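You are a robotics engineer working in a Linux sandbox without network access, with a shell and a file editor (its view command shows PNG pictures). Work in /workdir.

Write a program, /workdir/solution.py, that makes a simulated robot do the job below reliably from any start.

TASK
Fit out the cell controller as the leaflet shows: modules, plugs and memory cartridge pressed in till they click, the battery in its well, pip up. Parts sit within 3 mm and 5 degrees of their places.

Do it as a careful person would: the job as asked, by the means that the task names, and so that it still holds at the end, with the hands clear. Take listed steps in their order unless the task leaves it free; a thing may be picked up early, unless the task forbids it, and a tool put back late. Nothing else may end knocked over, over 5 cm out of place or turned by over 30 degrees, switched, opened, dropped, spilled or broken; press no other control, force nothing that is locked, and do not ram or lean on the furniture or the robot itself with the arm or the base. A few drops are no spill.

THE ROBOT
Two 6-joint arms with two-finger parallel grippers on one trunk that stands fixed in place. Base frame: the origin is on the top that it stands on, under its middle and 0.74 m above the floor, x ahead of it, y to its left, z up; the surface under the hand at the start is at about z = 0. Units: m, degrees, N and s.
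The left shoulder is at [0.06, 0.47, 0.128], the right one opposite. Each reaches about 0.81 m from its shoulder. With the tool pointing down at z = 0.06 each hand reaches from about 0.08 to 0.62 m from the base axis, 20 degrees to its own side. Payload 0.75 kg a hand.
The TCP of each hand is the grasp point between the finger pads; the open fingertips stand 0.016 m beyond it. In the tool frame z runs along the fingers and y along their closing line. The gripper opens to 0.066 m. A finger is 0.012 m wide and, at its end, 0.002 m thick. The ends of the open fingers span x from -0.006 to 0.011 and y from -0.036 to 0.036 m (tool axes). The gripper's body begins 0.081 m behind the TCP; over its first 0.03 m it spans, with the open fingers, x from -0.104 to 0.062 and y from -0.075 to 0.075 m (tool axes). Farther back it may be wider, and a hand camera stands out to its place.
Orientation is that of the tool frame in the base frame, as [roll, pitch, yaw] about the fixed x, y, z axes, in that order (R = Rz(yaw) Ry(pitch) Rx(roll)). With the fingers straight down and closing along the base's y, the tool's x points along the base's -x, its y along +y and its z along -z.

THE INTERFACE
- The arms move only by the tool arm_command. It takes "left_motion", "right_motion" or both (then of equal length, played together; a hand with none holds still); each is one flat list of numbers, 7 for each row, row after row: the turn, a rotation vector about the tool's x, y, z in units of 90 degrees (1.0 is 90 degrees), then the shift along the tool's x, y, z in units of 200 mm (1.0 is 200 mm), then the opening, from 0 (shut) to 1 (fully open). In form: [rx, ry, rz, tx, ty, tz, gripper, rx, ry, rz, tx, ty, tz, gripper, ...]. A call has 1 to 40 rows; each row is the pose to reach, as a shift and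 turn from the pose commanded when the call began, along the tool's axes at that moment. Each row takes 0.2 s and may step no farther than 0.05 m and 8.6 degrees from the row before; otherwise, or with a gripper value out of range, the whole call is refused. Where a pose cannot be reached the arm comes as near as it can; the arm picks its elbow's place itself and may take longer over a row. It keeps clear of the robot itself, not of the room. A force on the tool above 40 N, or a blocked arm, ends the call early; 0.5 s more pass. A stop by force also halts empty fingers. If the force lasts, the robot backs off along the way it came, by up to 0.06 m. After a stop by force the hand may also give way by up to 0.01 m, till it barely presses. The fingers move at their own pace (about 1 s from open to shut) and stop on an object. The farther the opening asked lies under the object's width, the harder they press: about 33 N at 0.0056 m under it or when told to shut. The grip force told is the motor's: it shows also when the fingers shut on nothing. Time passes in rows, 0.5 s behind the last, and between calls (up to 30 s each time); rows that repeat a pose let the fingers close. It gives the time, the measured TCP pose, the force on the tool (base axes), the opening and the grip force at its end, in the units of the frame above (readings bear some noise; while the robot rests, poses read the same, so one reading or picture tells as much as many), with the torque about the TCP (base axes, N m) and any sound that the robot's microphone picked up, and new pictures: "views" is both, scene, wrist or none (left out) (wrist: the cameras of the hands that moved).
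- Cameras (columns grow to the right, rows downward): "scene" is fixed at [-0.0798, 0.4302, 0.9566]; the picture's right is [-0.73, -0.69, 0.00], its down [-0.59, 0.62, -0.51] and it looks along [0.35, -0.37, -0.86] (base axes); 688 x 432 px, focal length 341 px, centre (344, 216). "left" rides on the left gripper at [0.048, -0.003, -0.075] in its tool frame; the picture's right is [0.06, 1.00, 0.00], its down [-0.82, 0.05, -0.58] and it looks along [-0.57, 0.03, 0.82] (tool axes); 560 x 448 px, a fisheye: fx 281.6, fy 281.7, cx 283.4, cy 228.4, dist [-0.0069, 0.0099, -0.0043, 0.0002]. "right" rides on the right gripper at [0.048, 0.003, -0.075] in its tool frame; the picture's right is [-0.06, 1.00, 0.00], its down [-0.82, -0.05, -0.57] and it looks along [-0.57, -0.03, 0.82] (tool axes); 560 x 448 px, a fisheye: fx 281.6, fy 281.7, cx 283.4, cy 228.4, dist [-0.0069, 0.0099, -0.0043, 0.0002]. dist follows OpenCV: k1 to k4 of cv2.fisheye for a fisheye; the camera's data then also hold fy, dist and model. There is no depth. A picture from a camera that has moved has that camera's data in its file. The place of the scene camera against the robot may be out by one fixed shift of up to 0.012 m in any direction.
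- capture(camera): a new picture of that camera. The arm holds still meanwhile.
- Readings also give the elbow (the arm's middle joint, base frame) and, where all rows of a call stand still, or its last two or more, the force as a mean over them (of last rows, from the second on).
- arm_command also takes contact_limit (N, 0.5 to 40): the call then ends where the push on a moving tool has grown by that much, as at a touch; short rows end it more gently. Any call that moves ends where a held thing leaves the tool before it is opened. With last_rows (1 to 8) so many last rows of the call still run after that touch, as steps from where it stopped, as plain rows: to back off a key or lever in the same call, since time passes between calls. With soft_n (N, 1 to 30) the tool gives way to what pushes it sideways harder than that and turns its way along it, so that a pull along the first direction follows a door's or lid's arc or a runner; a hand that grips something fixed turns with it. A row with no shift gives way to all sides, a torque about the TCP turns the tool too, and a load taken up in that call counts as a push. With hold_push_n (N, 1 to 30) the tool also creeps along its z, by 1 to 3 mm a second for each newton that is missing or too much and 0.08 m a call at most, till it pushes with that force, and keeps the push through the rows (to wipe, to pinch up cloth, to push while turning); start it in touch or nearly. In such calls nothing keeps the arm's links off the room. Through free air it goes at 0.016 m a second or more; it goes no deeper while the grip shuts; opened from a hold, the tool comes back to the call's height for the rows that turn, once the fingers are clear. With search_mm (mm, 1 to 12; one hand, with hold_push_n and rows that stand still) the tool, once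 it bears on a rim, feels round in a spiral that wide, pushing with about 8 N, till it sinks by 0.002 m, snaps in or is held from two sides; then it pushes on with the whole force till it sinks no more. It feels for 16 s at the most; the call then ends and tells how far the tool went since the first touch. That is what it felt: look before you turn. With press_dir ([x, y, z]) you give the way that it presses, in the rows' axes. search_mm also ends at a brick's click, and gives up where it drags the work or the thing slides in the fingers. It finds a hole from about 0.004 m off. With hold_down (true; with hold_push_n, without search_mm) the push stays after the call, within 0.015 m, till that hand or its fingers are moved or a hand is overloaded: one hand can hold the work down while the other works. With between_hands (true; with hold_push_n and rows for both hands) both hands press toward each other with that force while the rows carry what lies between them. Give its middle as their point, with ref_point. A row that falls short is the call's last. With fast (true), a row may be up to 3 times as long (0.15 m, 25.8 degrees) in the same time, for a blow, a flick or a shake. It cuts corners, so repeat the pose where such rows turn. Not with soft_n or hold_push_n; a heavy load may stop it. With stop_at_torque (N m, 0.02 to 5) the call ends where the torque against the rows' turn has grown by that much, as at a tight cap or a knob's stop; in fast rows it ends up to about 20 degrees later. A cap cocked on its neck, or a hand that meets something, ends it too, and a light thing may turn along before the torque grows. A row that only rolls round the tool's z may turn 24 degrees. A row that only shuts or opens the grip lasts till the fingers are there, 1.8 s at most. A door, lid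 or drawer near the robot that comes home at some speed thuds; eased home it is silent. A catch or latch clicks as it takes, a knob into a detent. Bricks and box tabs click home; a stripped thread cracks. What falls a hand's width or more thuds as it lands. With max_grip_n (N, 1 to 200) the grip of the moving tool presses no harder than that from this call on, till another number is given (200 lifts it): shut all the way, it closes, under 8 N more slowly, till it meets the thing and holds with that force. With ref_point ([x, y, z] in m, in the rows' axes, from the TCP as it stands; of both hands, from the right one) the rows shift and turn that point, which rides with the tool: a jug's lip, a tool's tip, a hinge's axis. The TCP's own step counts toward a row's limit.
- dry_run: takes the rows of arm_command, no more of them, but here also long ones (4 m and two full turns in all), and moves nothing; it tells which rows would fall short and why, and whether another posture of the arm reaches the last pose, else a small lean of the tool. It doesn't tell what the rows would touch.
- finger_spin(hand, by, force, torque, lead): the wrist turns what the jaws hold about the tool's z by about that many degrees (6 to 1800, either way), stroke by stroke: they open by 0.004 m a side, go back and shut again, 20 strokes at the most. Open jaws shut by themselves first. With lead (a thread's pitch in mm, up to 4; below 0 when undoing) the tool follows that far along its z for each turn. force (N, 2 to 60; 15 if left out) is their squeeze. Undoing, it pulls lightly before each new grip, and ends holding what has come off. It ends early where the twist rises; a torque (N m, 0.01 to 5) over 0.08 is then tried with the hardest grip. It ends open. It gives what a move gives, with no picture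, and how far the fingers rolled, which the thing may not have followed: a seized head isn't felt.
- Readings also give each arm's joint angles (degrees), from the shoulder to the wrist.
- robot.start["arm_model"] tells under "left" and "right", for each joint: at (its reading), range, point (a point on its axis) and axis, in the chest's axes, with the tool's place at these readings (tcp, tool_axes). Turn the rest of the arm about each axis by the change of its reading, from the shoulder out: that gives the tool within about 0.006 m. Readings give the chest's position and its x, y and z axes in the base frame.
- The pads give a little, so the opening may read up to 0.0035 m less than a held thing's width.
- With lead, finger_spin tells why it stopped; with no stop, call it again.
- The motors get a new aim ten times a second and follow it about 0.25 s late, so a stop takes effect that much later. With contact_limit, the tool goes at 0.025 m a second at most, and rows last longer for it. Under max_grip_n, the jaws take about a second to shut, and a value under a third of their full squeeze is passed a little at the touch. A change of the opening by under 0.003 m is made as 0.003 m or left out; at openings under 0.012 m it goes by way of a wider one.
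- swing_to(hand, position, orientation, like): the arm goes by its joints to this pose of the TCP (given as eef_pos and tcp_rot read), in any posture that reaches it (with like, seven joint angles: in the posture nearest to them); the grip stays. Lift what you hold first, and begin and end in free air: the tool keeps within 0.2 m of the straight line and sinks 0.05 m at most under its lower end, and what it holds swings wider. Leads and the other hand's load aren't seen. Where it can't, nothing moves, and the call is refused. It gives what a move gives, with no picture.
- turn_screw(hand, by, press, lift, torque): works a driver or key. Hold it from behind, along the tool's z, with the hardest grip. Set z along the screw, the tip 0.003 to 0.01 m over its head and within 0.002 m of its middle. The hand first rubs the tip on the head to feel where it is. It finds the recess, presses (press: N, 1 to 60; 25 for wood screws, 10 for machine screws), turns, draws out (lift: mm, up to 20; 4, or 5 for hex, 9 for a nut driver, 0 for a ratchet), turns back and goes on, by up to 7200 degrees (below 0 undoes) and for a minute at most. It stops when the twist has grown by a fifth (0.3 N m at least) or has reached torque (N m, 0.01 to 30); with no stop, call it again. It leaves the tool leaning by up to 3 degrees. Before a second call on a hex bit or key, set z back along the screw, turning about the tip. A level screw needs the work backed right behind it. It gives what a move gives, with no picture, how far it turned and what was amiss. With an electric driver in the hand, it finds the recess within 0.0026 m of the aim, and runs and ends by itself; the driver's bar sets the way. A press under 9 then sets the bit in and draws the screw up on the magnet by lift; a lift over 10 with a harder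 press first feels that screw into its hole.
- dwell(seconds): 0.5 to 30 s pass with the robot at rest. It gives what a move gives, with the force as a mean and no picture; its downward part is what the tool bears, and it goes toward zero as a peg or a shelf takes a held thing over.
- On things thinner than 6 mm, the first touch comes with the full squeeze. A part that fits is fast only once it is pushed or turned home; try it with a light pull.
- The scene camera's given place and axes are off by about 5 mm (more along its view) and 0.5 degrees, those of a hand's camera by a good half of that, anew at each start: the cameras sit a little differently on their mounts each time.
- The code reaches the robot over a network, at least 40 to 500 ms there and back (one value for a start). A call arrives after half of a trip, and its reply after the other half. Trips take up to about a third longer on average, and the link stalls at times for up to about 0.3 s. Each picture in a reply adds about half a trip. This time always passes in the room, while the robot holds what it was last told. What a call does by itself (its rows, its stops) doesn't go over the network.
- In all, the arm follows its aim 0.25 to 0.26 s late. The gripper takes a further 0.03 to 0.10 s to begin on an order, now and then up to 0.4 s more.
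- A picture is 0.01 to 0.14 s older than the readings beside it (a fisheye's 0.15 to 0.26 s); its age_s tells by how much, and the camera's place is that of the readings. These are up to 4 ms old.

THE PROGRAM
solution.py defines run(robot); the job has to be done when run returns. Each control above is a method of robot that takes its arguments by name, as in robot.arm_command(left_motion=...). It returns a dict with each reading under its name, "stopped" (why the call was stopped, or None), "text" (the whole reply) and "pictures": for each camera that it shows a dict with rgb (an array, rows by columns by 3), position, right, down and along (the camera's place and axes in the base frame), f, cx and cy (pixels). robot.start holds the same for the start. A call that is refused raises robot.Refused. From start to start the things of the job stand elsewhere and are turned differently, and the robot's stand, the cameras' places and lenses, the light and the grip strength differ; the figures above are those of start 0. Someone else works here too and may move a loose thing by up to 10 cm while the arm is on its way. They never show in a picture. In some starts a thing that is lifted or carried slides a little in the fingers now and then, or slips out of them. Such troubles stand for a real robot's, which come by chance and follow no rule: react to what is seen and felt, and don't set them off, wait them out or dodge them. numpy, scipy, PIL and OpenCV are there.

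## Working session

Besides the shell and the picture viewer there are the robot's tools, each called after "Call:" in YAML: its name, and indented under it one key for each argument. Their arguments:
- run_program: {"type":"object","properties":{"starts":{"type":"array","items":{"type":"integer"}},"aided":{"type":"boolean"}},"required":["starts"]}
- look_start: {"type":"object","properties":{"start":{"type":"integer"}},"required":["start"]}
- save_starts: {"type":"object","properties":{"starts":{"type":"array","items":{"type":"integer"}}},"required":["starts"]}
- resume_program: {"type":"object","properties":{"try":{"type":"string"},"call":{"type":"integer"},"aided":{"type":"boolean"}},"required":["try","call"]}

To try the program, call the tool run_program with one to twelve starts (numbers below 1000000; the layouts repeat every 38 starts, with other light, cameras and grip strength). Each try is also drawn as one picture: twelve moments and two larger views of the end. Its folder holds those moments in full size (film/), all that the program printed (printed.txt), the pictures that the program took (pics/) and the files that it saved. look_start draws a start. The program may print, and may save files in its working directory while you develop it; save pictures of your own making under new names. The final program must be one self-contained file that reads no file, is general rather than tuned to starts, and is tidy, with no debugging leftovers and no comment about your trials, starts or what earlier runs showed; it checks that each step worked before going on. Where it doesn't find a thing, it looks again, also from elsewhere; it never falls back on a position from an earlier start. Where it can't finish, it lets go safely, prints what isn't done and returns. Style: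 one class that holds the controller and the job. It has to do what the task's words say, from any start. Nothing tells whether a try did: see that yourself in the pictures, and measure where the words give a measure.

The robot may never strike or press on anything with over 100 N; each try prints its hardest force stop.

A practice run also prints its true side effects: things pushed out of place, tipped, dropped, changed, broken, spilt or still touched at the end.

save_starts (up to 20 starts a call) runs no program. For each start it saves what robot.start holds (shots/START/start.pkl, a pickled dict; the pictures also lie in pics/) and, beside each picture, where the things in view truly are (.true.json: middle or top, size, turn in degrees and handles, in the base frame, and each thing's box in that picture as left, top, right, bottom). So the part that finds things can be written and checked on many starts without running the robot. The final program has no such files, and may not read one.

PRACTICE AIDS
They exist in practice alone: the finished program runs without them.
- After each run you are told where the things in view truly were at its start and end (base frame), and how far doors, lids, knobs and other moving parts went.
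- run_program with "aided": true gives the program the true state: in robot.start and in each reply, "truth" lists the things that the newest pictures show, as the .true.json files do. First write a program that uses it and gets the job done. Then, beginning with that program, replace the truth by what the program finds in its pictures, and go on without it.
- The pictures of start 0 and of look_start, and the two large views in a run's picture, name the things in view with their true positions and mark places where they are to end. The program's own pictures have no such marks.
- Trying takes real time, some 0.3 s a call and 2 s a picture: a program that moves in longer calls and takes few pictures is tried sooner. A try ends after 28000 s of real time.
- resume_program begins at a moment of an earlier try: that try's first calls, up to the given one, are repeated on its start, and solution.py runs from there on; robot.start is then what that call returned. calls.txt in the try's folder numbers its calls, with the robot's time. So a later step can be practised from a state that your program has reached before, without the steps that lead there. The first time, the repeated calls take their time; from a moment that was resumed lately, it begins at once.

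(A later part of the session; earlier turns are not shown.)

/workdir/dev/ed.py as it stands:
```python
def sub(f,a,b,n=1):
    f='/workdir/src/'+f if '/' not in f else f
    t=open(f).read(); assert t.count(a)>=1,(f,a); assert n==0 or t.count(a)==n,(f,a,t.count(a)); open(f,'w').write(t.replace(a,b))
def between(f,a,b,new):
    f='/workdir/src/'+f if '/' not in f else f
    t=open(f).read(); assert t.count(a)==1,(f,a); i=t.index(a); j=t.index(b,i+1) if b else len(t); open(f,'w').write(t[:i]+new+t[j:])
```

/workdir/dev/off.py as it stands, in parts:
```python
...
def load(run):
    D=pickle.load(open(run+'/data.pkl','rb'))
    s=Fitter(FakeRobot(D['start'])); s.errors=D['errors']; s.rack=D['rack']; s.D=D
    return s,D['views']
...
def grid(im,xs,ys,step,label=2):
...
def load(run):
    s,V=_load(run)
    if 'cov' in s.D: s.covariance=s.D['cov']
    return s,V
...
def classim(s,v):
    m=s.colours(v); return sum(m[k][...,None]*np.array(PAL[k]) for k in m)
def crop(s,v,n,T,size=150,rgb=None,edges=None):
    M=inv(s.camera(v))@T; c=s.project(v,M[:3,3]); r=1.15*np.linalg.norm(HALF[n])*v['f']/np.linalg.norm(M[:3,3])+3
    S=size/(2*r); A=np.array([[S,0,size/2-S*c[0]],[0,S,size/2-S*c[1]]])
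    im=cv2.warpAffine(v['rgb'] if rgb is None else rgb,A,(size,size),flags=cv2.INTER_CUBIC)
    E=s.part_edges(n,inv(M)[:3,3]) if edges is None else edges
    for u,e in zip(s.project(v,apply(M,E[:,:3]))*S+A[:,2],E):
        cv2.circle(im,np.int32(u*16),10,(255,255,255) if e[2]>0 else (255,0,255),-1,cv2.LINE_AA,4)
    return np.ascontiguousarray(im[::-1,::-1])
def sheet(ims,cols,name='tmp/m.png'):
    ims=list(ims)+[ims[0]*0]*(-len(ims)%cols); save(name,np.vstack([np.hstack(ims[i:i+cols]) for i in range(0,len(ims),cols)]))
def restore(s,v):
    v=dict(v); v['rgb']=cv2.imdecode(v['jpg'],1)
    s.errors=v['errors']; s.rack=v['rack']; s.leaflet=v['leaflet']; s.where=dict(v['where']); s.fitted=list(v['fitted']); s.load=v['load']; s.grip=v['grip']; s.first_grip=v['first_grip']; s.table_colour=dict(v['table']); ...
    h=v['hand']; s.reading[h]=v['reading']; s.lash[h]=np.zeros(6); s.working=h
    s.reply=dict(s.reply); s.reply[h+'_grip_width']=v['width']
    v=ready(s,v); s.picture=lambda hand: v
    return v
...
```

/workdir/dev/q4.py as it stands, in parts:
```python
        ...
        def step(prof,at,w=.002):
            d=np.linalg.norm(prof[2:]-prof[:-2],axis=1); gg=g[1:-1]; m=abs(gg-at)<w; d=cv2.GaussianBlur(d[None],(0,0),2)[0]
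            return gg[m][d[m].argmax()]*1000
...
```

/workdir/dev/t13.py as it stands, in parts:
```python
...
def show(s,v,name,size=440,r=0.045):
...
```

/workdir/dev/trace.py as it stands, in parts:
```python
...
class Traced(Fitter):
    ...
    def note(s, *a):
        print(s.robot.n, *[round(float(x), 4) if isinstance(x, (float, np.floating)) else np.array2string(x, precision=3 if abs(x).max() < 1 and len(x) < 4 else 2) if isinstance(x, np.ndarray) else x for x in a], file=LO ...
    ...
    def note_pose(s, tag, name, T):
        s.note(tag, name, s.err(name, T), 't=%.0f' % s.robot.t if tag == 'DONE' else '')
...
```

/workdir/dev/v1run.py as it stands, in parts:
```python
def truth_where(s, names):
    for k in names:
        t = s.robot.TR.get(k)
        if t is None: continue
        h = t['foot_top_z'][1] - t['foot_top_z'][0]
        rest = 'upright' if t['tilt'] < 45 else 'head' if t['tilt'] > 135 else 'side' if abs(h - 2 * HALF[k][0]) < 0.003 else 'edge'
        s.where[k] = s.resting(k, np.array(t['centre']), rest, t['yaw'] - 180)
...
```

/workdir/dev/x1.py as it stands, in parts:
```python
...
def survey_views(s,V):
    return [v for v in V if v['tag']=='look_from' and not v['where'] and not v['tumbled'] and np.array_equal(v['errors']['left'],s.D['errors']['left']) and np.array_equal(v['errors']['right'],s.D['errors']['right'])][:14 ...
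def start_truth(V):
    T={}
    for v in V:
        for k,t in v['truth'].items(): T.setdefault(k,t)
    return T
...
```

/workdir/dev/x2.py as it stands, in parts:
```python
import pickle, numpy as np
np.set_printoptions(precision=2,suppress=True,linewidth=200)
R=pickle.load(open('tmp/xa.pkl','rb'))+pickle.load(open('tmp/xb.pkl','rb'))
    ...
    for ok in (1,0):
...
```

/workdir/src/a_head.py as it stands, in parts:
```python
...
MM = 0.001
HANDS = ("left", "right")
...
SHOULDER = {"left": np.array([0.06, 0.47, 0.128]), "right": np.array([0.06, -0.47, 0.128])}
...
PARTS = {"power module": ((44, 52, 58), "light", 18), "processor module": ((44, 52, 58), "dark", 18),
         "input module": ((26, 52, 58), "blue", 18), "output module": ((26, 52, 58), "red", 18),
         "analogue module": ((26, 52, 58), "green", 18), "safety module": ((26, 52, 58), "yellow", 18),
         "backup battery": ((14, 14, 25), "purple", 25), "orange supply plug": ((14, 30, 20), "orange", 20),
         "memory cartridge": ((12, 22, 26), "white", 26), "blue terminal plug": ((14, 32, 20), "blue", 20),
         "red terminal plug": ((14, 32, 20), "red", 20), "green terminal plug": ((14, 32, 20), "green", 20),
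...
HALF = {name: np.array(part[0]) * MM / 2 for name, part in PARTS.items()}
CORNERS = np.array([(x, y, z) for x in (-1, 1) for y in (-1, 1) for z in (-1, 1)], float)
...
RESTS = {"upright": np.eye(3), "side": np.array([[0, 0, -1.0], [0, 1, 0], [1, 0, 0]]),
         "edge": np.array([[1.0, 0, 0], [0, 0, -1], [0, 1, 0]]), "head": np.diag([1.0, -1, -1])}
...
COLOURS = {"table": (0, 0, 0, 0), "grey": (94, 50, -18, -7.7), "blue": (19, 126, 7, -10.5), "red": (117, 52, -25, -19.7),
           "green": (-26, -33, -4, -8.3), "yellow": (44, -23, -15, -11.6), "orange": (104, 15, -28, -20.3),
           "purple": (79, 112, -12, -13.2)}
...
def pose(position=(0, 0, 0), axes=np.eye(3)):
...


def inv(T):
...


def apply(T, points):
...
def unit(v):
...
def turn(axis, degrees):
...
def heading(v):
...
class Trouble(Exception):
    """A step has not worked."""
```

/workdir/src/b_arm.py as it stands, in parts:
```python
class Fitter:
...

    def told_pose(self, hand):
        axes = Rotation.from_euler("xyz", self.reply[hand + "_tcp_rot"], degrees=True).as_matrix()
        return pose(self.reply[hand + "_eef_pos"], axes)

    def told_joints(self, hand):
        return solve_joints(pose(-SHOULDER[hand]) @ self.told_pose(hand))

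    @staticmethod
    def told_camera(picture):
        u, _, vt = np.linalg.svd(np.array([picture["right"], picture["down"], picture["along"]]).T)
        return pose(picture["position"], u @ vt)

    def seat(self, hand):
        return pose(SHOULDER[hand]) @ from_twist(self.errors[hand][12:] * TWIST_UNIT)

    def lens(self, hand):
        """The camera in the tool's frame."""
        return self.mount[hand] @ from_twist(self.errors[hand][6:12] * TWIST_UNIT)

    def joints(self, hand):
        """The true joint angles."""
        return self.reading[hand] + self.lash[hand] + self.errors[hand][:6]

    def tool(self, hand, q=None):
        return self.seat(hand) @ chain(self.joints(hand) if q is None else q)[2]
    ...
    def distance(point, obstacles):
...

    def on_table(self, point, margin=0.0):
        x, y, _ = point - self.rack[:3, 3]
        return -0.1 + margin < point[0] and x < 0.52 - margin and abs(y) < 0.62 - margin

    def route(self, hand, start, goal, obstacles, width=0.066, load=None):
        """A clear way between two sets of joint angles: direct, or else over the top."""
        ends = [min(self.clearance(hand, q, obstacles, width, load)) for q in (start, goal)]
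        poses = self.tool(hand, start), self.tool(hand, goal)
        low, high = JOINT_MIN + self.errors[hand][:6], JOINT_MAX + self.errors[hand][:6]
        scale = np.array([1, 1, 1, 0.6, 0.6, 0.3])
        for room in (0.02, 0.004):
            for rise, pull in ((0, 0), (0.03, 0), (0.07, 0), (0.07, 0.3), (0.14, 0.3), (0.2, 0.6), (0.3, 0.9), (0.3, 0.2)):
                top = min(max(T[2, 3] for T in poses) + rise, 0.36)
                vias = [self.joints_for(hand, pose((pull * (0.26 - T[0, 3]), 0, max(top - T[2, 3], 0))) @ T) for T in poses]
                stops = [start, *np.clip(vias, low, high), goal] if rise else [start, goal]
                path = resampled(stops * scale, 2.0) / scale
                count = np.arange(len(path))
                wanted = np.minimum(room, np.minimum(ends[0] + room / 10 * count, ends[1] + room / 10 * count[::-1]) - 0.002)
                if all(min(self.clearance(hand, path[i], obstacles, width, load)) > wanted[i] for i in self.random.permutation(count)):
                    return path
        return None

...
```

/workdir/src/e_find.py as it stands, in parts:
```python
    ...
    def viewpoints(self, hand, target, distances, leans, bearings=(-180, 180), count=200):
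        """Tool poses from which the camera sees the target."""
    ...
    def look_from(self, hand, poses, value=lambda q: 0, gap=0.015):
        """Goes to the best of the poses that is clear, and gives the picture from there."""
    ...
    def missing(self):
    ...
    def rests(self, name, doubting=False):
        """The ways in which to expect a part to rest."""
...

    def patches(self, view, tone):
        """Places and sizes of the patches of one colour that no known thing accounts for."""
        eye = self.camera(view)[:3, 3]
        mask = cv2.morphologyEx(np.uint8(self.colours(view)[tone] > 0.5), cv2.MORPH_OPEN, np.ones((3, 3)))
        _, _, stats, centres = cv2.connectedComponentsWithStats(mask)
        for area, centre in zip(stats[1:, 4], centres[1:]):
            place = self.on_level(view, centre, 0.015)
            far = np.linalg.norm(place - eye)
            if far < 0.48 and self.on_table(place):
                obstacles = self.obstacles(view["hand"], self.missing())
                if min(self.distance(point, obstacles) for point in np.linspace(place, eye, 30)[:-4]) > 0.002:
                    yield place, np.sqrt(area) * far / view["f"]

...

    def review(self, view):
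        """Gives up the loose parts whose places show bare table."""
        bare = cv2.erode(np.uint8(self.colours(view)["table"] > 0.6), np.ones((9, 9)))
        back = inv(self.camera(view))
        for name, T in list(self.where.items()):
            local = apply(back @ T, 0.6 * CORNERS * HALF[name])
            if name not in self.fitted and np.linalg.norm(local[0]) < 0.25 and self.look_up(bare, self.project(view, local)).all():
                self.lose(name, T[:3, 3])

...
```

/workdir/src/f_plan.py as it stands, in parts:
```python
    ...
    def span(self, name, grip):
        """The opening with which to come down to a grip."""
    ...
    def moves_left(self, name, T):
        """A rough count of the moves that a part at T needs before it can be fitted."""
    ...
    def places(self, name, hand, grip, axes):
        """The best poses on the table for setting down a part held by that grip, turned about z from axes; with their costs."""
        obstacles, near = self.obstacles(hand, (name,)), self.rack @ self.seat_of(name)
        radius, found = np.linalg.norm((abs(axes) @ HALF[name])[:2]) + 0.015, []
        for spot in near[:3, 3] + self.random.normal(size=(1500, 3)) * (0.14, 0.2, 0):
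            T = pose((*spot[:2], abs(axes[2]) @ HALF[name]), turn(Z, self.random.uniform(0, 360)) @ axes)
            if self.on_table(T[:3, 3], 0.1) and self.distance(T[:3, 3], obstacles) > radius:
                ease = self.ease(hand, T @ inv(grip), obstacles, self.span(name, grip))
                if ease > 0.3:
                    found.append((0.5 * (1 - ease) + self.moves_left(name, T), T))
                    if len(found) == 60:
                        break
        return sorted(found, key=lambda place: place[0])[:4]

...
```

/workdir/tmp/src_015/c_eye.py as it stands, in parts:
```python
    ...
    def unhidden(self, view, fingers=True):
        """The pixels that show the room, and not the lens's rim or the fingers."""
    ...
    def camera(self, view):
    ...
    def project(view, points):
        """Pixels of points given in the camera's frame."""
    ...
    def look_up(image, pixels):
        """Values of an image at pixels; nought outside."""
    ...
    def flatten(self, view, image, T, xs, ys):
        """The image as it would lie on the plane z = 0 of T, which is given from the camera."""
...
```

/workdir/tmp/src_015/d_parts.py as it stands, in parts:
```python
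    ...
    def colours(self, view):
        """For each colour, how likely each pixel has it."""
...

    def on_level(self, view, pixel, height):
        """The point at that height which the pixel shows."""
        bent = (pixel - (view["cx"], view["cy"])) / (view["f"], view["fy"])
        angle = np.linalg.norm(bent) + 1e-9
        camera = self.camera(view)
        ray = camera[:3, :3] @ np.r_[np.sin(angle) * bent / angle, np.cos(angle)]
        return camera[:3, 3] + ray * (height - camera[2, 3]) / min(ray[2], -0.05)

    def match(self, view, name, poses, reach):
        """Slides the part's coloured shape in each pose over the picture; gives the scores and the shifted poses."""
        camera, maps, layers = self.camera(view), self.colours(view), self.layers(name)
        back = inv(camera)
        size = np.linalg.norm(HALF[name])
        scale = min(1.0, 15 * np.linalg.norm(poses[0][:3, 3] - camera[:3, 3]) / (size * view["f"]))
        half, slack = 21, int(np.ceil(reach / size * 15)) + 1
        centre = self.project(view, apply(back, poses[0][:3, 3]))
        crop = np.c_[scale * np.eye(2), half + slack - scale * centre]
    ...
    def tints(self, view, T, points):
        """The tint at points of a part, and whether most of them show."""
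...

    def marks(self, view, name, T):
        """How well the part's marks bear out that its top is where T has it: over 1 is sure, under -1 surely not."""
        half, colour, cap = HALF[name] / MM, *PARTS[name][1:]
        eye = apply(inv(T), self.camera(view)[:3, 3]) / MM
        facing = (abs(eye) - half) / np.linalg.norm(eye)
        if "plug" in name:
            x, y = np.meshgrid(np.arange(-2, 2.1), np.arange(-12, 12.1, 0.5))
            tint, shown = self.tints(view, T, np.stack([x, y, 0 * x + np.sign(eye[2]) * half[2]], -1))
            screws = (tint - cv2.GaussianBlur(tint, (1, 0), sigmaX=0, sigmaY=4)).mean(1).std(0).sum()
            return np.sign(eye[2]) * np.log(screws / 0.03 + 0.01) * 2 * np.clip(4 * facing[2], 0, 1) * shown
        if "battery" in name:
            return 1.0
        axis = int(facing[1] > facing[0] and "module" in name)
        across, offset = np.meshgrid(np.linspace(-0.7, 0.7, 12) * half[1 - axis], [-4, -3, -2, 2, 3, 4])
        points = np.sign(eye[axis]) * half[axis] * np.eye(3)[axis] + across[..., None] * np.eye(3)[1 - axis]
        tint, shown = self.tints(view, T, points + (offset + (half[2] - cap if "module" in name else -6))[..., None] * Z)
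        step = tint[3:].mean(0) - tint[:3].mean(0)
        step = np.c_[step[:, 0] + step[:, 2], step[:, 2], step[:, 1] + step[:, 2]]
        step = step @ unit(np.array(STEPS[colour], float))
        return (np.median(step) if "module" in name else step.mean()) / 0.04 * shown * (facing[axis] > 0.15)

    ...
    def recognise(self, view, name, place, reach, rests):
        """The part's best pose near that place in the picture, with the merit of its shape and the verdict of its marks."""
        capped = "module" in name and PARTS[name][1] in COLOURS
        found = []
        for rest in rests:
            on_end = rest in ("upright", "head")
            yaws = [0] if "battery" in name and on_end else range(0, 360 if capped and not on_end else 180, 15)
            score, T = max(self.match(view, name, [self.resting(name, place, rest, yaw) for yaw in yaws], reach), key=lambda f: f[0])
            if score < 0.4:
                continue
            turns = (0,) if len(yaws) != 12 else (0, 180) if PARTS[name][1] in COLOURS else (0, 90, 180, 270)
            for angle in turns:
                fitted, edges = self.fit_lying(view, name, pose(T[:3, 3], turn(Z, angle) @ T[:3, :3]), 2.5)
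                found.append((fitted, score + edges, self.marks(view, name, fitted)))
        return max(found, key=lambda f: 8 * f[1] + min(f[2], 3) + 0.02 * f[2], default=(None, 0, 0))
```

```bash
cd /workdir && cat >> dev/x2.py <<'E'
print()
for r in R:
    if r['err']>0.016 and r['merit']>1.15 and (r['verdict']>2.5 or 'module' not in r['name']): print(r['run'][9:],r['n'],r['name'][:9],'on',r['near'][:12],'merit %.2f v %.1f far %.2f size %.2f'%(r['merit'],r['verdict'],r['far'],r['size']),r['tint'])
print()
for r in R:
    if r['err']<0.016 and 'module' in r['name'] and r['verdict']<4: print('T',r['run'][9:],r['n'],r['name'][:9],'merit %.2f v %.1f far %.2f'%(r['merit'],r['verdict'],r['far']))
E
python3 dev/x2.py | tail -n +11
```

```text
50 43 yellow te on safety modul merit 1.20 v 0.0 far 0.28 size 1.64 [ 0.29 -0.38  0.07]
50 65 power mod on processor mo merit 1.56 v 3.6 far 0.35 size 1.32 [ 0.07  0.05 -0.51]
50 67 green ter on analogue mod merit 1.23 v -0.0 far 0.27 size 1.62 [-0.37 -0.32 -0.25]
54 46 green ter on analogue mod merit 1.26 v 0.3 far 0.37 size 1.57 [-0.35 -0.31 -0.29]
54 46 memory ca on input module merit 1.33 v 0.0 far 0.45 size 1.01 [ 0.02  0.03 -0.7 ]
54 59 red termi on output modul merit 1.16 v 0.0 far 0.32 size 1.54 [ 0.77 -0.05 -0.71]
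59 46 green ter on analogue mod merit 1.21 v 0.1 far 0.26 size 1.64 [-0.21 -0.32 -0.01]
59 53 memory ca on processor mo merit 1.19 v 0.8 far 0.45 size 1.05 [-0.03  0.02 -0.76]
59 62 green ter on analogue mod merit 1.20 v 0.3 far 0.27 size 1.58 [-0.35 -0.33 -0.24]
59 64 yellow te on safety modul merit 1.42 v 0.1 far 0.43 size 1.07 [ 0.26 -0.68 -0.31]
42 58 yellow te on safety modul merit 1.25 v -0.0 far 0.44 size 1.25 [ 0.28 -0.84 -0.25]
42 69 green ter on analogue mod merit 1.16 v -0.0 far 0.45 size 0.99 [-0.43 -0.31 -0.29]
42 71 yellow te on safety modul merit 1.25 v -0.0 far 0.42 size 1.46 [ 0.22 -0.63 -0.19]
70 44 power mod on processor mo merit 1.68 v 3.6 far 0.34 size 1.36 [ 0.05  0.03 -0.72]
70 64 yellow te on safety modul merit 1.17 v 0.1 far 0.23 size 1.64 [ 0.31 -0.47  0.15]
73 46 green ter on analogue mod merit 1.28 v 0.1 far 0.28 size 1.50 [-0.18 -0.29 -0.14]
73 46 yellow te on safety modul merit 1.23 v 0.2 far 0.32 size 1.67 [ 0.29 -0.53 -0.05]
73 51 memory ca on backup batte merit 1.26 v 0.5 far 0.38 size 1.01 [ 0.11  0.01 -0.12]
73 57 processor on power module merit 1.32 v 3.3 far 0.25 size 1.26 [ 0.14  0.02 -0.24]
73 59 blue term on input module merit 1.36 v 0.0 far 0.28 size 0.98 [-0.08  0.21 -0.5 ]
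73 68 memory ca on blue termina merit 1.41 v 0.0 far 0.32 size 0.91 [ 0.11  0.   -0.08]
73 75 processor on power module merit 1.26 v 6.0 far 0.41 size 0.91 [ 0.09  0.   -0.3 ]
91 44 green ter on analogue mod merit 1.23 v 0.2 far 0.41 size 1.62 [-0.43 -0.31 -0.26]
91 49 blue term on input module merit 1.23 v 0.2 far 0.33 size 1.59 [ 0.01  0.28 -0.08]
91 55 power mod on safety modul merit 1.26 v 11.7 far 0.36 size 0.87 [ 0.16 -0.16 -0.3 ]
91 57 blue term on input module merit 1.24 v 0.0 far 0.42 size 1.54 [-0.12  0.32 -0.08]
91 60 memory ca on red terminal merit 1.31 v -0.0 far 0.37 size 1.48 [ 0.13  0.03 -0.22]
41 44 green ter on analogue mod merit 1.19 v 0.0 far 0.28 size 1.61 [-0.12 -0.28  0.02]
41 46 blue term on input module merit 1.19 v 0.3 far 0.24 size 1.65 [-0.16  0.36 -0.28]
41 48 blue term on input module merit 1.22 v -0.0 far 0.22 size 1.61 [-0.19  0.36 -0.31]
41 48 processor on power module merit 1.39 v 4.0 far 0.36 size 1.44 [ 0.12  0.04 -0.53]
41 50 green ter on analogue mod merit 1.22 v 0.0 far 0.29 size 1.63 [-0.2  -0.32  0.04]
41 66 green ter on analogue mod merit 1.21 v 0.1 far 0.30 size 1.69 [-0.2  -0.32 -0.  ]
41 70 blue term on input module merit 1.21 v 1.2 far 0.29 size 1.58 [-0.14  0.35 -0.27]
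41 70 yellow te on safety modul merit 1.18 v 0.6 far 0.28 size 1.37 [ 0.33 -0.62  0.07]
41 70 power mod on processor mo merit 1.63 v 3.6 far 0.27 size 1.24 [ 0.15  0.04 -0.44]

T 50 65 power mod merit 1.56 v 0.0 far 0.28
T 54 51 processor merit 1.42 v 0.0 far 0.25
T 59 42 processor merit 0.99 v 0.0 far 0.40
T 59 42 power mod merit 1.34 v 0.0 far 0.31
T 42 49 power mod merit 1.60 v 0.0 far 0.45
T 42 65 power mod merit 1.18 v 0.9 far 0.25
T 70 67 processor merit 1.47 v 0.0 far 0.31
T 73 46 power mod merit 1.33 v 0.0 far 0.44
T 91 49 power mod merit 1.35 v 0.0 far 0.31
T 91 64 safety mo merit 1.23 v 0.0 far 0.29
T 41 42 processor merit 1.57 v 0.0 far 0.25
T 41 46 power mod merit 1.66 v 0.0 far 0.40
T 41 53 power mod merit 1.47 v 0.0 far 0.29
T 41 57 safety mo merit 1.26 v 0.0 far 0.32
```

```bash
cd /workdir && python3 - <<'E'
exec(open('/workdir/dev/ed.py').read())
between('e_find.py','    def patches(self, view, tone):','    def review(self, view):','''    def patches(self, view, tone, sought):
        """Places and sizes of the patches of one colour that nothing but a sought part accounts for."""
        eye, obstacles = self.camera(view)[:3, 3], self.obstacles(view["hand"], sought)
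        mask = cv2.morphologyEx(np.uint8(self.colours(view)[tone] > 0.5), cv2.MORPH_OPEN, np.ones((3, 3)))
        _, _, stats, centres = cv2.connectedComponentsWithStats(mask)
        for area, centre in zip(stats[1:, 4], centres[1:]):
            place = self.on_level(view, centre, 0.015)
            far = np.linalg.norm(place - eye)
            if far < 0.48 and self.on_table(place):
                if min(self.distance(point, obstacles) for point in np.linspace(place, eye, 30)[:-4]) > 0.002:
                    yield place, np.sqrt(area) * far / view["f"]

    def spot(self, view, sought, doubting):
        """Clues to the sought parts in the picture: weight (over one is sure), name and pose."""
        for tone in list(COLOURS)[1:]:
            for place, size in self.patches(view, tone, sought):
                for name in sought:
                    bulk, colour = np.cbrt(np.prod(2 * HALF[name])), PARTS[name][1]
                    if tone == (colour if colour in COLOURS else "grey") and 0.45 < size / bulk < 1.7:
                        reach = 0.6 * bulk if "module" in name and tone != "grey" else 0.3 * bulk + 0.003
                        T, merit, verdict = self.recognise(view, name, place, reach, self.rests(name, doubting))
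                        if merit > 1.1 and (verdict > 2 or "module" not in name):
                            yield merit - 0.43 + 0.06 * (min(verdict, 8) - 4) * ("module" in name), name, T

    def weigh(self, clues, sought):
        """Gives each sought part the place of its best clue that no better one claims; tells which parts stay in doubt."""
        chosen = {}
        for weight, name, T in sorted(clues, key=lambda clue: -clue[0] - 0.4 * ("module" in clue[1])):
            if name not in chosen and not any(np.all(abs(apply(inv(near), T[:3, 3])) < HALF[other] + HALF[name][0])
                                              for other, (_, near) in chosen.items()):
                chosen[name] = weight, T
        self.where = {name: T for name, T in self.where.items() if name not in sought}
        self.where.update({name: T for name, (_, T) in chosen.items()})
        return [name for name in sought if name not in chosen or chosen[name][0] < 1]

    def look_over(self, points, interest):
        """Takes a picture that shows much of what is of interest at those points; gives it, and the points that it shows."""
        sides = {hand: interest * (np.linalg.norm(points - SHOULDER[hand], axis=1) < 0.56) for hand in HANDS}
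        hand = max(HANDS, key=lambda h: sides[h].sum() * (2.5 if h == self.working else 1))
        optics = dict(self.robot.start["pictures"][hand], hand=hand, width=0.066)
        mask = self.unhidden(optics)

        def shown(q):
            local = apply(inv(self.tool(hand, q) @ self.lens(hand)), points)
            return self.look_up(mask, self.project(optics, local)) * (np.linalg.norm(local, axis=1) < 0.4)

        targets = self.random.choice(points, 40, p=sides[hand] / sides[hand].sum())
        poses = [T for target in targets for T in self.viewpoints(hand, target, (0.2, 0.32), (0, 40), count=8)]
        view = self.look_from(hand, poses, lambda q: 6 * interest @ shown(q) / sides[hand].sum(), 0.025)
        return view, shown(self.joints(hand))

    def survey(self):
        """Looks over the table till each part has a place; most where one has gone missing or is in doubt."""
        points = np.array([(x, y, 0.01) for x in np.arange(-0.06, 0.7, 0.04) for y in np.arange(-0.6, 0.61, 0.04)])
        fixed = self.obstacles(self.working, PARTS)
        points = points[[self.on_table(p) and self.distance(p, fixed) > 0.01 for p in points]]
        unseen = np.exp(-(np.linalg.norm(points - (0.25, 0, 0), axis=1) / 0.6) ** 4)
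        sought = doubtful = self.missing()
        clues, patience = [], 3 + len(sought)
        for count in range(36):
            if count == 22 and self.missing():
                self.inspected.clear()
                sought = doubtful = [name for name in PARTS if name not in self.fitted]
            hints = [(self.where[name][:3, 3], 0.04) if name in self.where else (self.last_seen[name], 0.13)
                     for name in doubtful if name in self.where or name in self.last_seen]
            interest = unseen * (bool(self.missing()) + 1e-6 + sum(
                40 * np.exp(-(np.linalg.norm((points - place)[:, :2], axis=1) / radius) ** 2) for place, radius in hints))
            view, shown = self.look_over(points, interest)
            if view is not None:
                unseen[shown] *= 0.2
                clues += self.spot(view, doubtful, count >= patience)
                doubtful = self.weigh(clues, sought)
                self.note("survey", count, "doubt", doubtful, "missing", self.missing())  #D
            if not doubtful or (count >= patience and not self.missing()):
                [self.note_pose("spot", name, self.where[name]) for name in sought]  #D
                return
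        if self.missing():
            raise Trouble("not found: " + ", ".join(self.missing()))

''')
sub('d_parts.py','''        return (np.median(step) if "module" in name else step.mean()) / 0.04 * shown * (facing[axis] > 0.15)''',
'''        usual = 0.09 if colour == "light" else 0.04
        return (np.median(step) if "module" in name else step.mean()) / usual * shown * (facing[axis] > 0.15)''')
sub('d_parts.py','''            if score < 0.4:
                continue
''','''            if score < 0.4 or (PARTS[name][1] == "white" and self.brightness(view, name, T) < -0.08):
                continue
''')
sub('d_parts.py','''    def marks(self, view, name, T):''','''    def brightness(self, view, name, T):
        """How much brighter than the table the part's lighter half is."""
        return np.percentile(self.tints(view, T, 0.5 * CORNERS[None] * HALF[name] / MM)[0][..., 2], 75)

    def marks(self, view, name, T):''')
E
cat > dev/x3.py <<'E'
A=sys.argv[1:] if 0 else None
E
cat > dev/x3.py <<'E'
import sys; RUNS=sys.argv[1:]; sys.argv=sys.argv[:1]
exec(open('dev/x1.py').read())
for run in RUNS:
    s,V=load('runs/'+run); TR=start_truth(V); clues=[]; sought=doubt=list(PARTS); where={}; w=''
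    for k,v0 in enumerate(survey_views(s,V)):
        v=restore(s,v0); s.where=where
        clues+=s.spot(v,doubt,False); doubt=s.weigh(clues,sought); where=s.where
        bad=[n for n,T in where.items() if np.linalg.norm(TR[n]['centre']-T[:3,3])>0.016]
        w+=' %d/%d%s'%(len(s.missing()),len(doubt),'!'*len(bad))
    print(run,w,bad,doubt,'br',[round(float(s.brightness(v,'memory cartridge',where['memory cartridge'])),2)][:0])
E
export OMP_NUM_THREADS=1 OPENBLAS_NUM_THREADS=1; (python3 dev/x3.py 021_start{50,54,59,42} & python3 dev/x3.py 021_start{70,73,91,41}; wait)
```

```text
021_start50  8/8 6/6 6/6 3/3 2/3 2/2 2/2 1/1 1/1 1/1 1/1 0/0 0/0 0/0 [] [] br []
021_start54  7/7 4/4 4/4 2/2 2/2 1/1 1/1 0/0 [] [] br []
021_start59  7/7 6/6 5/5 1/1 1/1 1/1 1/1 1/1 1/1 1/1 1/1 1/1 1/1 1/1 [] ['processor module'] br []
021_start42  8/9! 6/7! 2/2 2/2 2/2 1/1 1/1 1/1 1/1 1/1 1/1 1/1 1/1 1/1 [] ['processor module'] br []
021_start70  8/9 4/4 3/3 2/2 1/1 1/1 0/0 0/0 0/0 0/0 0/0 0/0 0/0 0/0 [] [] br []
021_start73  7/8 7/8 1/3 1/3 1/3 0/2 0/2 0/2 0/2 0/2 0/2 0/2 0/2 0/2 [] ['backup battery', 'red terminal plug'] br []
021_start91  8/8 3/3 2/2 1/1 1/1 0/0 0/0 0/0 0/0 0/0 0/0 0/0 0/0 0/0 [] [] br []
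021_start41  7/8 4/5 2/3 1/2 1/2 0/1 0/1 0/1 0/1 0/0 0/0 0/0 0/0 0/0 [] [] br []
```

```bash
cd /workdir && cat > dev/x4.py <<'E'
import sys; sys.argv=sys.argv[:1]
exec(open('dev/x1.py').read())
ims=[]
for run,name in (('021_start59','processor module'),('021_start42','processor module'),('021_start50','processor module'),('021_start50','power module')):
    s,V=load('runs/'+run); TR=start_truth(V); k=0
    for v0 in survey_views(s,V):
        v=restore(s,v0); L=apply(inv(s.camera(v)),np.array(TR[name]['centre'])); u=s.project(v,L)
        if np.linalg.norm(L)<0.45 and s.look_up(v['open'],u[None])[0] and k<4:
            k+=1; A=np.array([[1.2,0,80-1.2*u[0]],[0,1.2,80-1.2*u[1]]])
            im=np.vstack([cv2.warpAffine(np.uint8(x),A,(160,160)) for x in (v['rgb'],classim(s,v))]); cv2.putText(im,'%s %d'%(run[9:],v0['n']),(2,12),0,.4,(255,255,255)); ims.append(im)
sheet(ims,7)
E
python3 dev/x4.py
```

```text
(no output)
```

View /workdir/tmp/m.png

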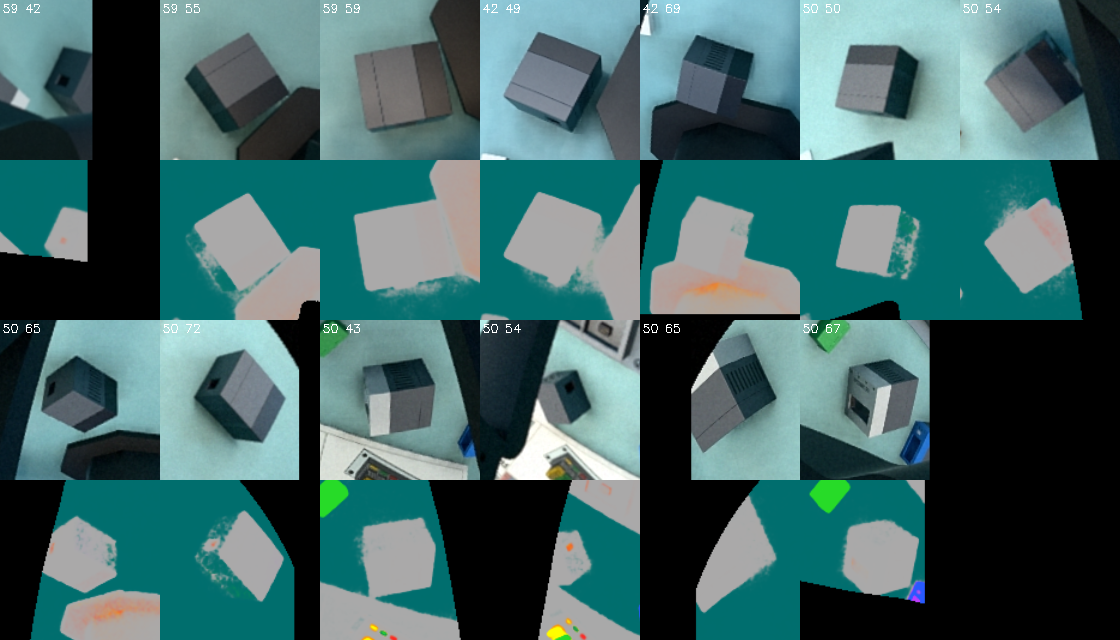

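```bash
cd /workdir && python3 - <<'E'
exec(open('/workdir/dev/ed.py').read())
between('b_arm.py','''    @staticmethod
    def distance(point, obstacles):''','    def on_table(','''    @staticmethod
    def distance(points, obstacles):
        """How far each point is from the nearest obstacle."""
        nearest = np.inf
        for place, half, radius in zip(*obstacles):
            x, y, z = np.moveaxis(np.maximum(abs(apply(place, points)) - half, 0), -1, 0)
            nearest = np.minimum(nearest, np.hypot(np.maximum(np.hypot(x, y) - radius, 0), z))
        return nearest

''')
between('b_arm.py','    def on_table(','    def route(','''    def on_table(self, points, margin=0.0):
        x, y, _ = np.moveaxis(points - self.rack[:3, 3], -1, 0)
        return (points[..., 0] > margin - 0.1) & (x < 0.52 - margin) & (abs(y) < 0.62 - margin)

''')
between('d_parts.py','    def on_level(','    def match(','''    def on_level(self, view, pixels, height):
        """The points at that height which the pixels show."""
        bent = (pixels - (view["cx"], view["cy"])) / (view["f"], view["fy"])
        angle = np.linalg.norm(bent, axis=-1, keepdims=True) + 1e-9
        camera = self.camera(view)
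        rays = np.concatenate([np.sin(angle) * bent / angle, np.cos(angle)], -1) @ camera[:3, :3].T
        return camera[:3, 3] + rays * (height - camera[2, 3]) / np.minimum(rays[..., 2:], -0.05)

''')
between('e_find.py','    def patches(','    def weigh(','''    def patches(self, view, sought):
        """Colours, places and sizes of the patches that nothing but a sought part accounts for."""
        eye, (height, width) = self.camera(view)[:3, 3], view["open"].shape
        ground = self.on_level(view, np.mgrid[2:width:4, 2:height:4].T, 0.004)
        rays = ground + np.linspace(0, 0.9, 16)[:, None, None, None] ** 2 * (eye - ground)
        free = (self.distance(rays, self.obstacles(view["hand"], sought)).min(0) > 0.003) & self.on_table(ground)
        free = cv2.resize(np.uint8(free), (width, height), interpolation=cv2.INTER_NEAREST)
        for tone in list(COLOURS)[1:]:
            mask = cv2.morphologyEx(free * (self.colours(view)[tone] > 0.5), cv2.MORPH_OPEN, np.ones((3, 3)))
            _, _, stats, centres = cv2.connectedComponentsWithStats(mask)
            for area, place in zip(stats[1:, 4], self.on_level(view, centres[1:], 0.015)):
                far = np.linalg.norm(place - eye)
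                if far < 0.48:
                    yield tone, place, np.sqrt(area) * far / view["f"]

    def spot(self, view, sought, doubting):
        """Clues to the sought parts in the picture: weight (over one is sure), name and pose."""
        for tone, place, size in self.patches(view, sought):
            for name in sought:
                bulk, colour = np.cbrt(np.prod(2 * HALF[name])), PARTS[name][1]
                if tone == (colour if colour in COLOURS else "grey") and 0.4 < size / bulk < 1.7:
                    reach = (0.6 if "module" in name and tone != "grey" else 0.4) * bulk
                    T, merit, verdict = self.recognise(view, name, place, reach, self.rests(name, doubting))
                    if merit > 1.1 and (verdict > 2 or "module" not in name):
                        yield merit - 0.43 + 0.06 * (min(verdict, 8) - 4) * ("module" in name), name, T

''')
sub('e_find.py','''        fixed = self.obstacles(self.working, PARTS)
        points = points[[self.on_table(p) and self.distance(p, fixed) > 0.01 for p in points]]
''','''        points = points[self.on_table(points) & (self.distance(points, self.obstacles(self.working, PARTS)) > 0.01)]
''')
between('f_plan.py','        radius, found = np.linalg','        return sorted(found, key=lambda place','''        spots = near[:3, 3] * (1, 1, 0) + self.random.normal(size=(1500, 3)) * (0.14, 0.2, 0) + abs(axes[2]) @ HALF[name] * Z
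        radius, found = np.linalg.norm((abs(axes) @ HALF[name])[:2]) + 0.015, []
        for spot in spots[self.on_table(spots, 0.1) & (self.distance(spots, obstacles) > radius)]:
            T = pose(spot, turn(Z, self.random.uniform(0, 360)) @ axes)
            ease = self.ease(hand, T @ inv(grip), obstacles, self.span(name, grip))
            if ease > 0.3:
                found.append((0.5 * (1 - ease) + self.moves_left(name, T), T))
                if len(found) == 60:
                    break
''')
E
export OMP_NUM_THREADS=1 OPENBLAS_NUM_THREADS=1; time (python3 dev/x3.py 021_start{50,54,59,42} & python3 dev/x3.py 021_start{70,73,91,41}; wait)
```

```text
021_start50  7/7 5/5 5/5 2/2 1/2 1/1 1/1 0/0 0/0 0/0 0/0 0/0 0/0 0/0 [] [] br []
021_start54  7/7 4/4 4/4 2/2 2/2 1/1 1/1 0/0 [] [] br []
021_start59  7/7 6/6 5/5 1/1 1/1 1/1 0/0 0/0 0/0 0/0 0/0 0/0 0/0 0/0 [] [] br []
021_start42  9/9 7/7 2/2 1/1 1/1 0/0 0/0 0/0 0/0 0/0 0/0 0/0 0/0 0/0 [] [] br []
021_start70  8/9 4/4 3/3 1/1 1/1 1/1 0/0 0/0 0/0 0/0 0/0 0/0 0/0 0/0 [] [] br []
021_start73  7/8 7/8 1/3 1/3 1/3 0/2 0/2 0/2 0/2 0/2 0/2 0/2 0/2 0/2 [] ['backup battery', 'red terminal plug'] br []
021_start91  8/8 3/3 2/2 1/1 1/1 0/0 0/0 0/0 0/0 0/0 0/0 0/0 0/0 0/0 [] [] br []
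021_start41  7/8 4/5 2/3 1/2 1/2 0/1 0/1 0/1 0/1 0/0 0/0 0/0 0/0 0/0 [] [] br []
real	0m24.614s
user	0m45.769s
sys	0m0.946s
```

```bash
cd /workdir && cat > dev/x5.py <<'E'
import sys; KIND=sys.argv[1]; sys.argv=sys.argv[:1]
exec(open('dev/x1.py').read())
ims=[]
def restof(k,t):
    h=t['foot_top_z'][1]-t['foot_top_z'][0]
    return 'upright' if t['tilt']<45 else 'head' if t['tilt']>135 else 'side' if abs(h-2*HALF[k][0])<0.003 else 'edge'
for run in (50,54,59,42,70,73,91,41):
    s,V=load('runs/021_start%d'%run); last=None
    for v0 in V:
        if not v0['tag'].startswith('drop') or KIND not in v0['tag']: continue
        name=v0['tag'][5:]; v=restore(s,v0); t=v0['truth'][name]; s.tumbled.add(name); c=np.array(t['centre'])
        if name!=last:
            s.where.pop(name,None); cl=sorted(s.spot(v,[name],False),key=lambda c:-c[0]); print('\n',run,name[:10],restof(name,t),'spot',[(round(float(w),2),int(np.linalg.norm(T[:3,3]-c)/MM)) for w,_,T in cl],end=' ')
        else:
            T,merit,verdict=s.recognise(v,name,c,0.02,s.rests(name))
            if T is None: print('| none',end=' '); continue
            r=max(RESTS,key=lambda r:RESTS[r][2]@T[2,:3]); print('|',r,'%.2f %.1f h%d'%(merit,verdict,heading(T[:3,2])),end=' ')
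            im=crop(s,v,name,T,150); cv2.putText(im,'%d %s %.1f'%(run,r[:2],verdict),(2,12),0,.4,(255,255,0)); ims.append(im)
        last=name
sheet(ims,8)
E
python3 dev/x5.py plug
```

```text
 50 blue termi side spot [(0.97, 6)] | side 1.74 1.6 h137 | side 1.73 1.0 h136 
 50 red termin side spot [(1.09, 7)] | side 1.62 1.8 h32 | side 1.62 2.6 h32 
 50 green term side spot [(1.15, 8)] | side 1.78 1.0 h-77 | side 1.74 0.8 h-76 
 54 red termin head spot [(1.2, 0)] | head 1.65 2.3 h-24 | head 1.59 2.8 h99 
 59 yellow ter upright spot [(1.0, 0)] | upright 1.56 2.9 h124 | upright 1.52 3.5 h96 
 70 yellow ter side spot [(1.21, 3)] | side 1.68 2.5 h13 | side 1.78 0.6 h13 
 73 blue termi upright spot [(0.87, 5)] | upright 1.29 2.9 h-133 | upright 1.31 2.5 h-96 
 91 blue termi side spot [(1.17, 5)] | side 1.63 0.3 h-120 | side 1.64 2.3 h-121 
 91 yellow ter side spot [(1.33, 4), (0.73, 86)] | side 1.79 1.8 h176 | side 1.81 2.0 h176 
 41 yellow ter upright spot [(1.29, 3)] | upright 1.66 3.7 h-62 | upright 1.61 3.3 h-174 
```

View /workdir/tmp/m.png

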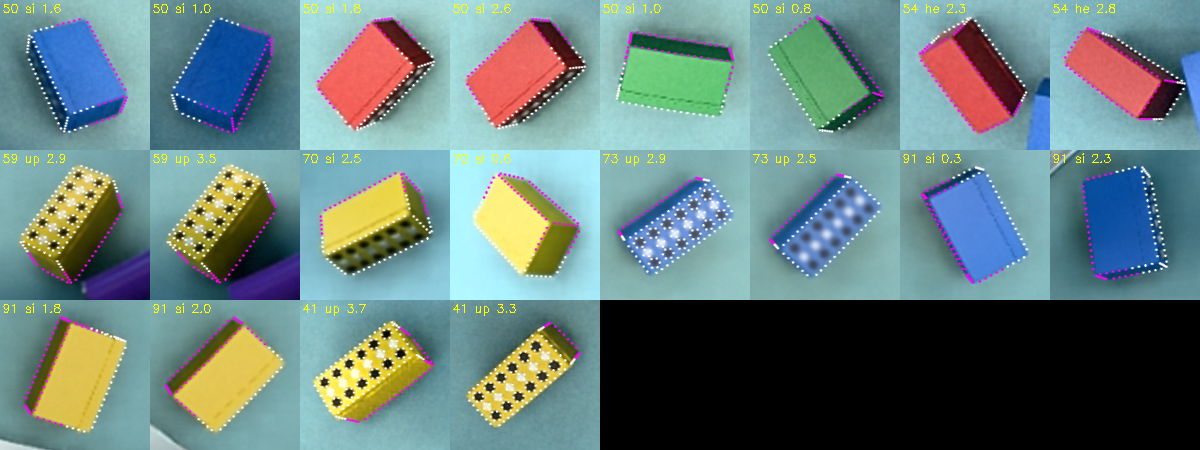

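```bash
cd /workdir && python3 dev/x5.py module; cp tmp/m.png tmp/m1.png; python3 dev/x5.py cartridge; cp tmp/m.png tmp/m2.png; python3 dev/x5.py battery; python3 -c "
import cv2,numpy as np
cv2.imwrite('tmp/m.png',np.vstack([cv2.imread('tmp/'+f) for f in ('m1.png','m2.png','m.png')]))"
```

```text
 50 processor  side spot [(1.58, 3)] | side 1.77 15.1 h-179 | side 1.63 10.3 h-179 
 59 processor  head spot [(1.31, 2)] | head 1.75 3.3 h118 | edge 1.31 3.3 h-26 
 42 processor  side spot [(1.43, 3)] | side 1.59 10.7 h-179 | side 1.66 7.6 h-179 
 73 processor  side spot [(1.44, 0)] | side 1.69 16.3 h7 | side 1.59 7.7 h8 
 73 power modu edge spot [(1.36, 2)] | edge 1.68 8.2 h60 | edge 1.68 9.7 h60 
 91 processor  side spot [(1.29, 4)] | side 1.71 12.4 h66 | side 1.73 13.9 h66 
 50 memory car side spot [(1.03, 1)] | side 1.68 2.4 h147 | side 1.50 2.8 h146 
 54 memory car side spot [(0.8, 4)] | side 1.47 2.5 h-159 | side 1.36 2.5 h-158 
 59 memory car side spot [(1.03, 5)] | side 1.56 3.0 h-151 | side 1.54 2.0 h-151 
 42 memory car side spot [(1.29, 6)] | side 1.65 2.5 h-14 | side 1.65 3.0 h-15 
 70 memory car side spot [(0.99, 2)] | side 1.49 2.5 h-135 | side 1.36 2.5 h-136 
 73 memory car side spot [(1.14, 2)] | side 1.55 1.8 h-130 | side 1.46 2.0 h-131 
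 91 memory car edge spot [(1.2, 4)] | edge 1.61 -0.0 h-131 | edge 1.68 -0.0 h-132 
 41 memory car side spot [(0.99, 3), (0.82, 258)] | side 1.35 2.0 h-158 | side 1.58 1.8 h-158 
 59 backup bat edge spot [(1.12, 0)] | side 1.49 1.0 h-72 
 42 backup bat head spot [(1.24, 4)] | upright 1.63 1.0 h-86 | upright 1.37 1.0 h-168 
 73 backup bat side spot [(0.79, 3)] | side 1.22 1.0 h48 | side 1.23 1.0 h-133 
 91 backup bat edge spot [(1.03, 5)] | side 1.47 1.0 h1 | side 1.55 1.0 h-178 
 41 backup bat edge spot [(1.0, 3)] | side 1.54 1.0 h177 | side 1.54 1.0 h-3 
```

View /workdir/tmp/m.png

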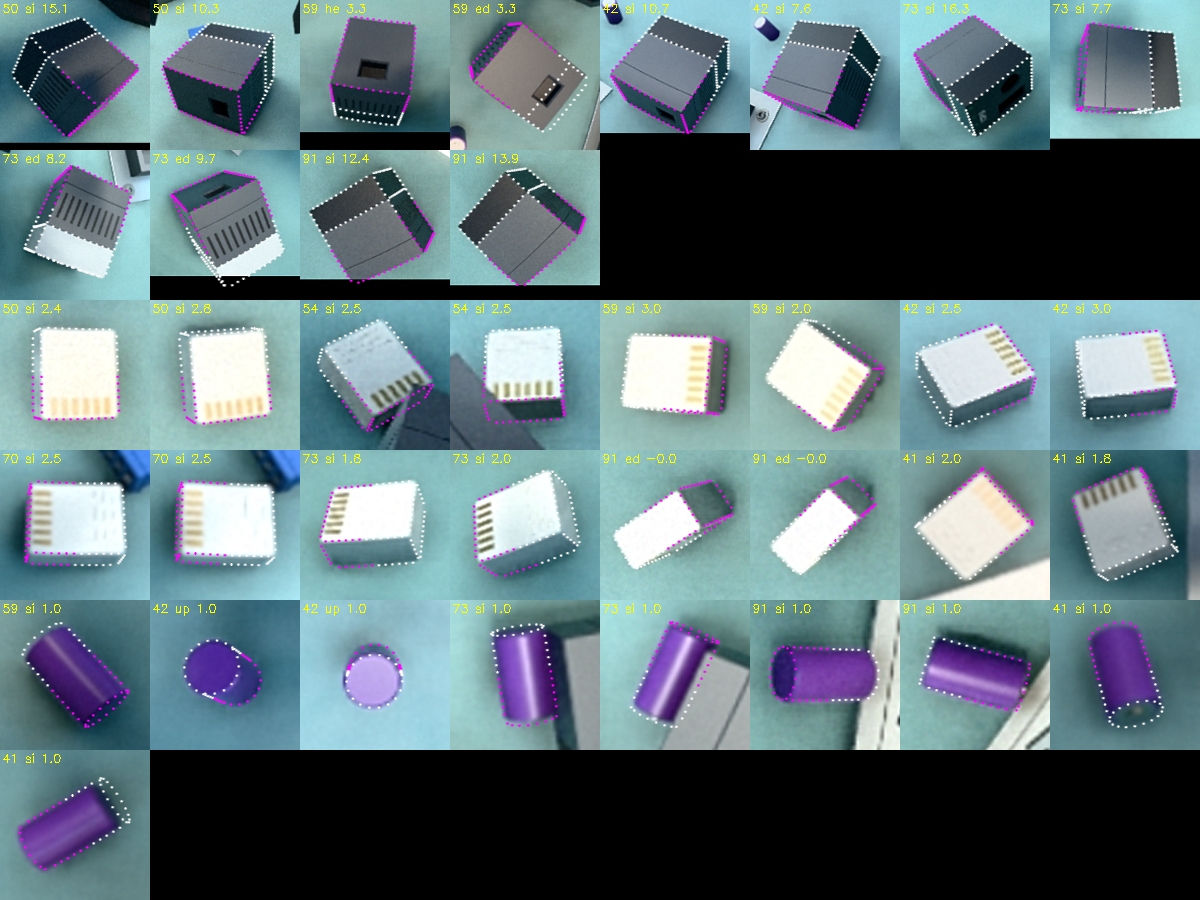

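```bash
cd /workdir && cat > dev/x6.py <<'E'
import sys; sys.argv=sys.argv[:1]
exec(open('dev/x1.py').read())
name='backup battery'; ims=[]
for run in (59,73,91,41):
    s,V=load('runs/021_start%d'%run); W=[v for v in V if v['tag']=='drop '+name][1:]
    for v0 in W:
        v=restore(s,v0); s.tumbled.add(name); T,_,_=s.recognise(v,name,np.array(v0['truth'][name]['centre']),0.02,('side',))
        cam=s.camera(v); e=apply(inv(T),cam[:3,3]); n=unit(e*(1,1,0)); P=T@pose(axes=np.c_[Z,np.cross(n,Z),n])
        xs=np.arange(-18,18,.125)*MM; ys=np.arange(-10,10,.125)*MM
        im=s.flatten(v,v['rgb'],inv(cam)@P,xs,ys); im=grid(np.clip(255*(im/255.)**.7,0,255),xs,ys,0.005,1); cv2.putText(im,'%.0f'%np.degrees(np.arcsin(unit(e)[2])),(240,150),0,.5,(255,255,255)); ims.append(im)
sheet(ims,4)
E
python3 dev/x6.py
```

```text
(no output)
```

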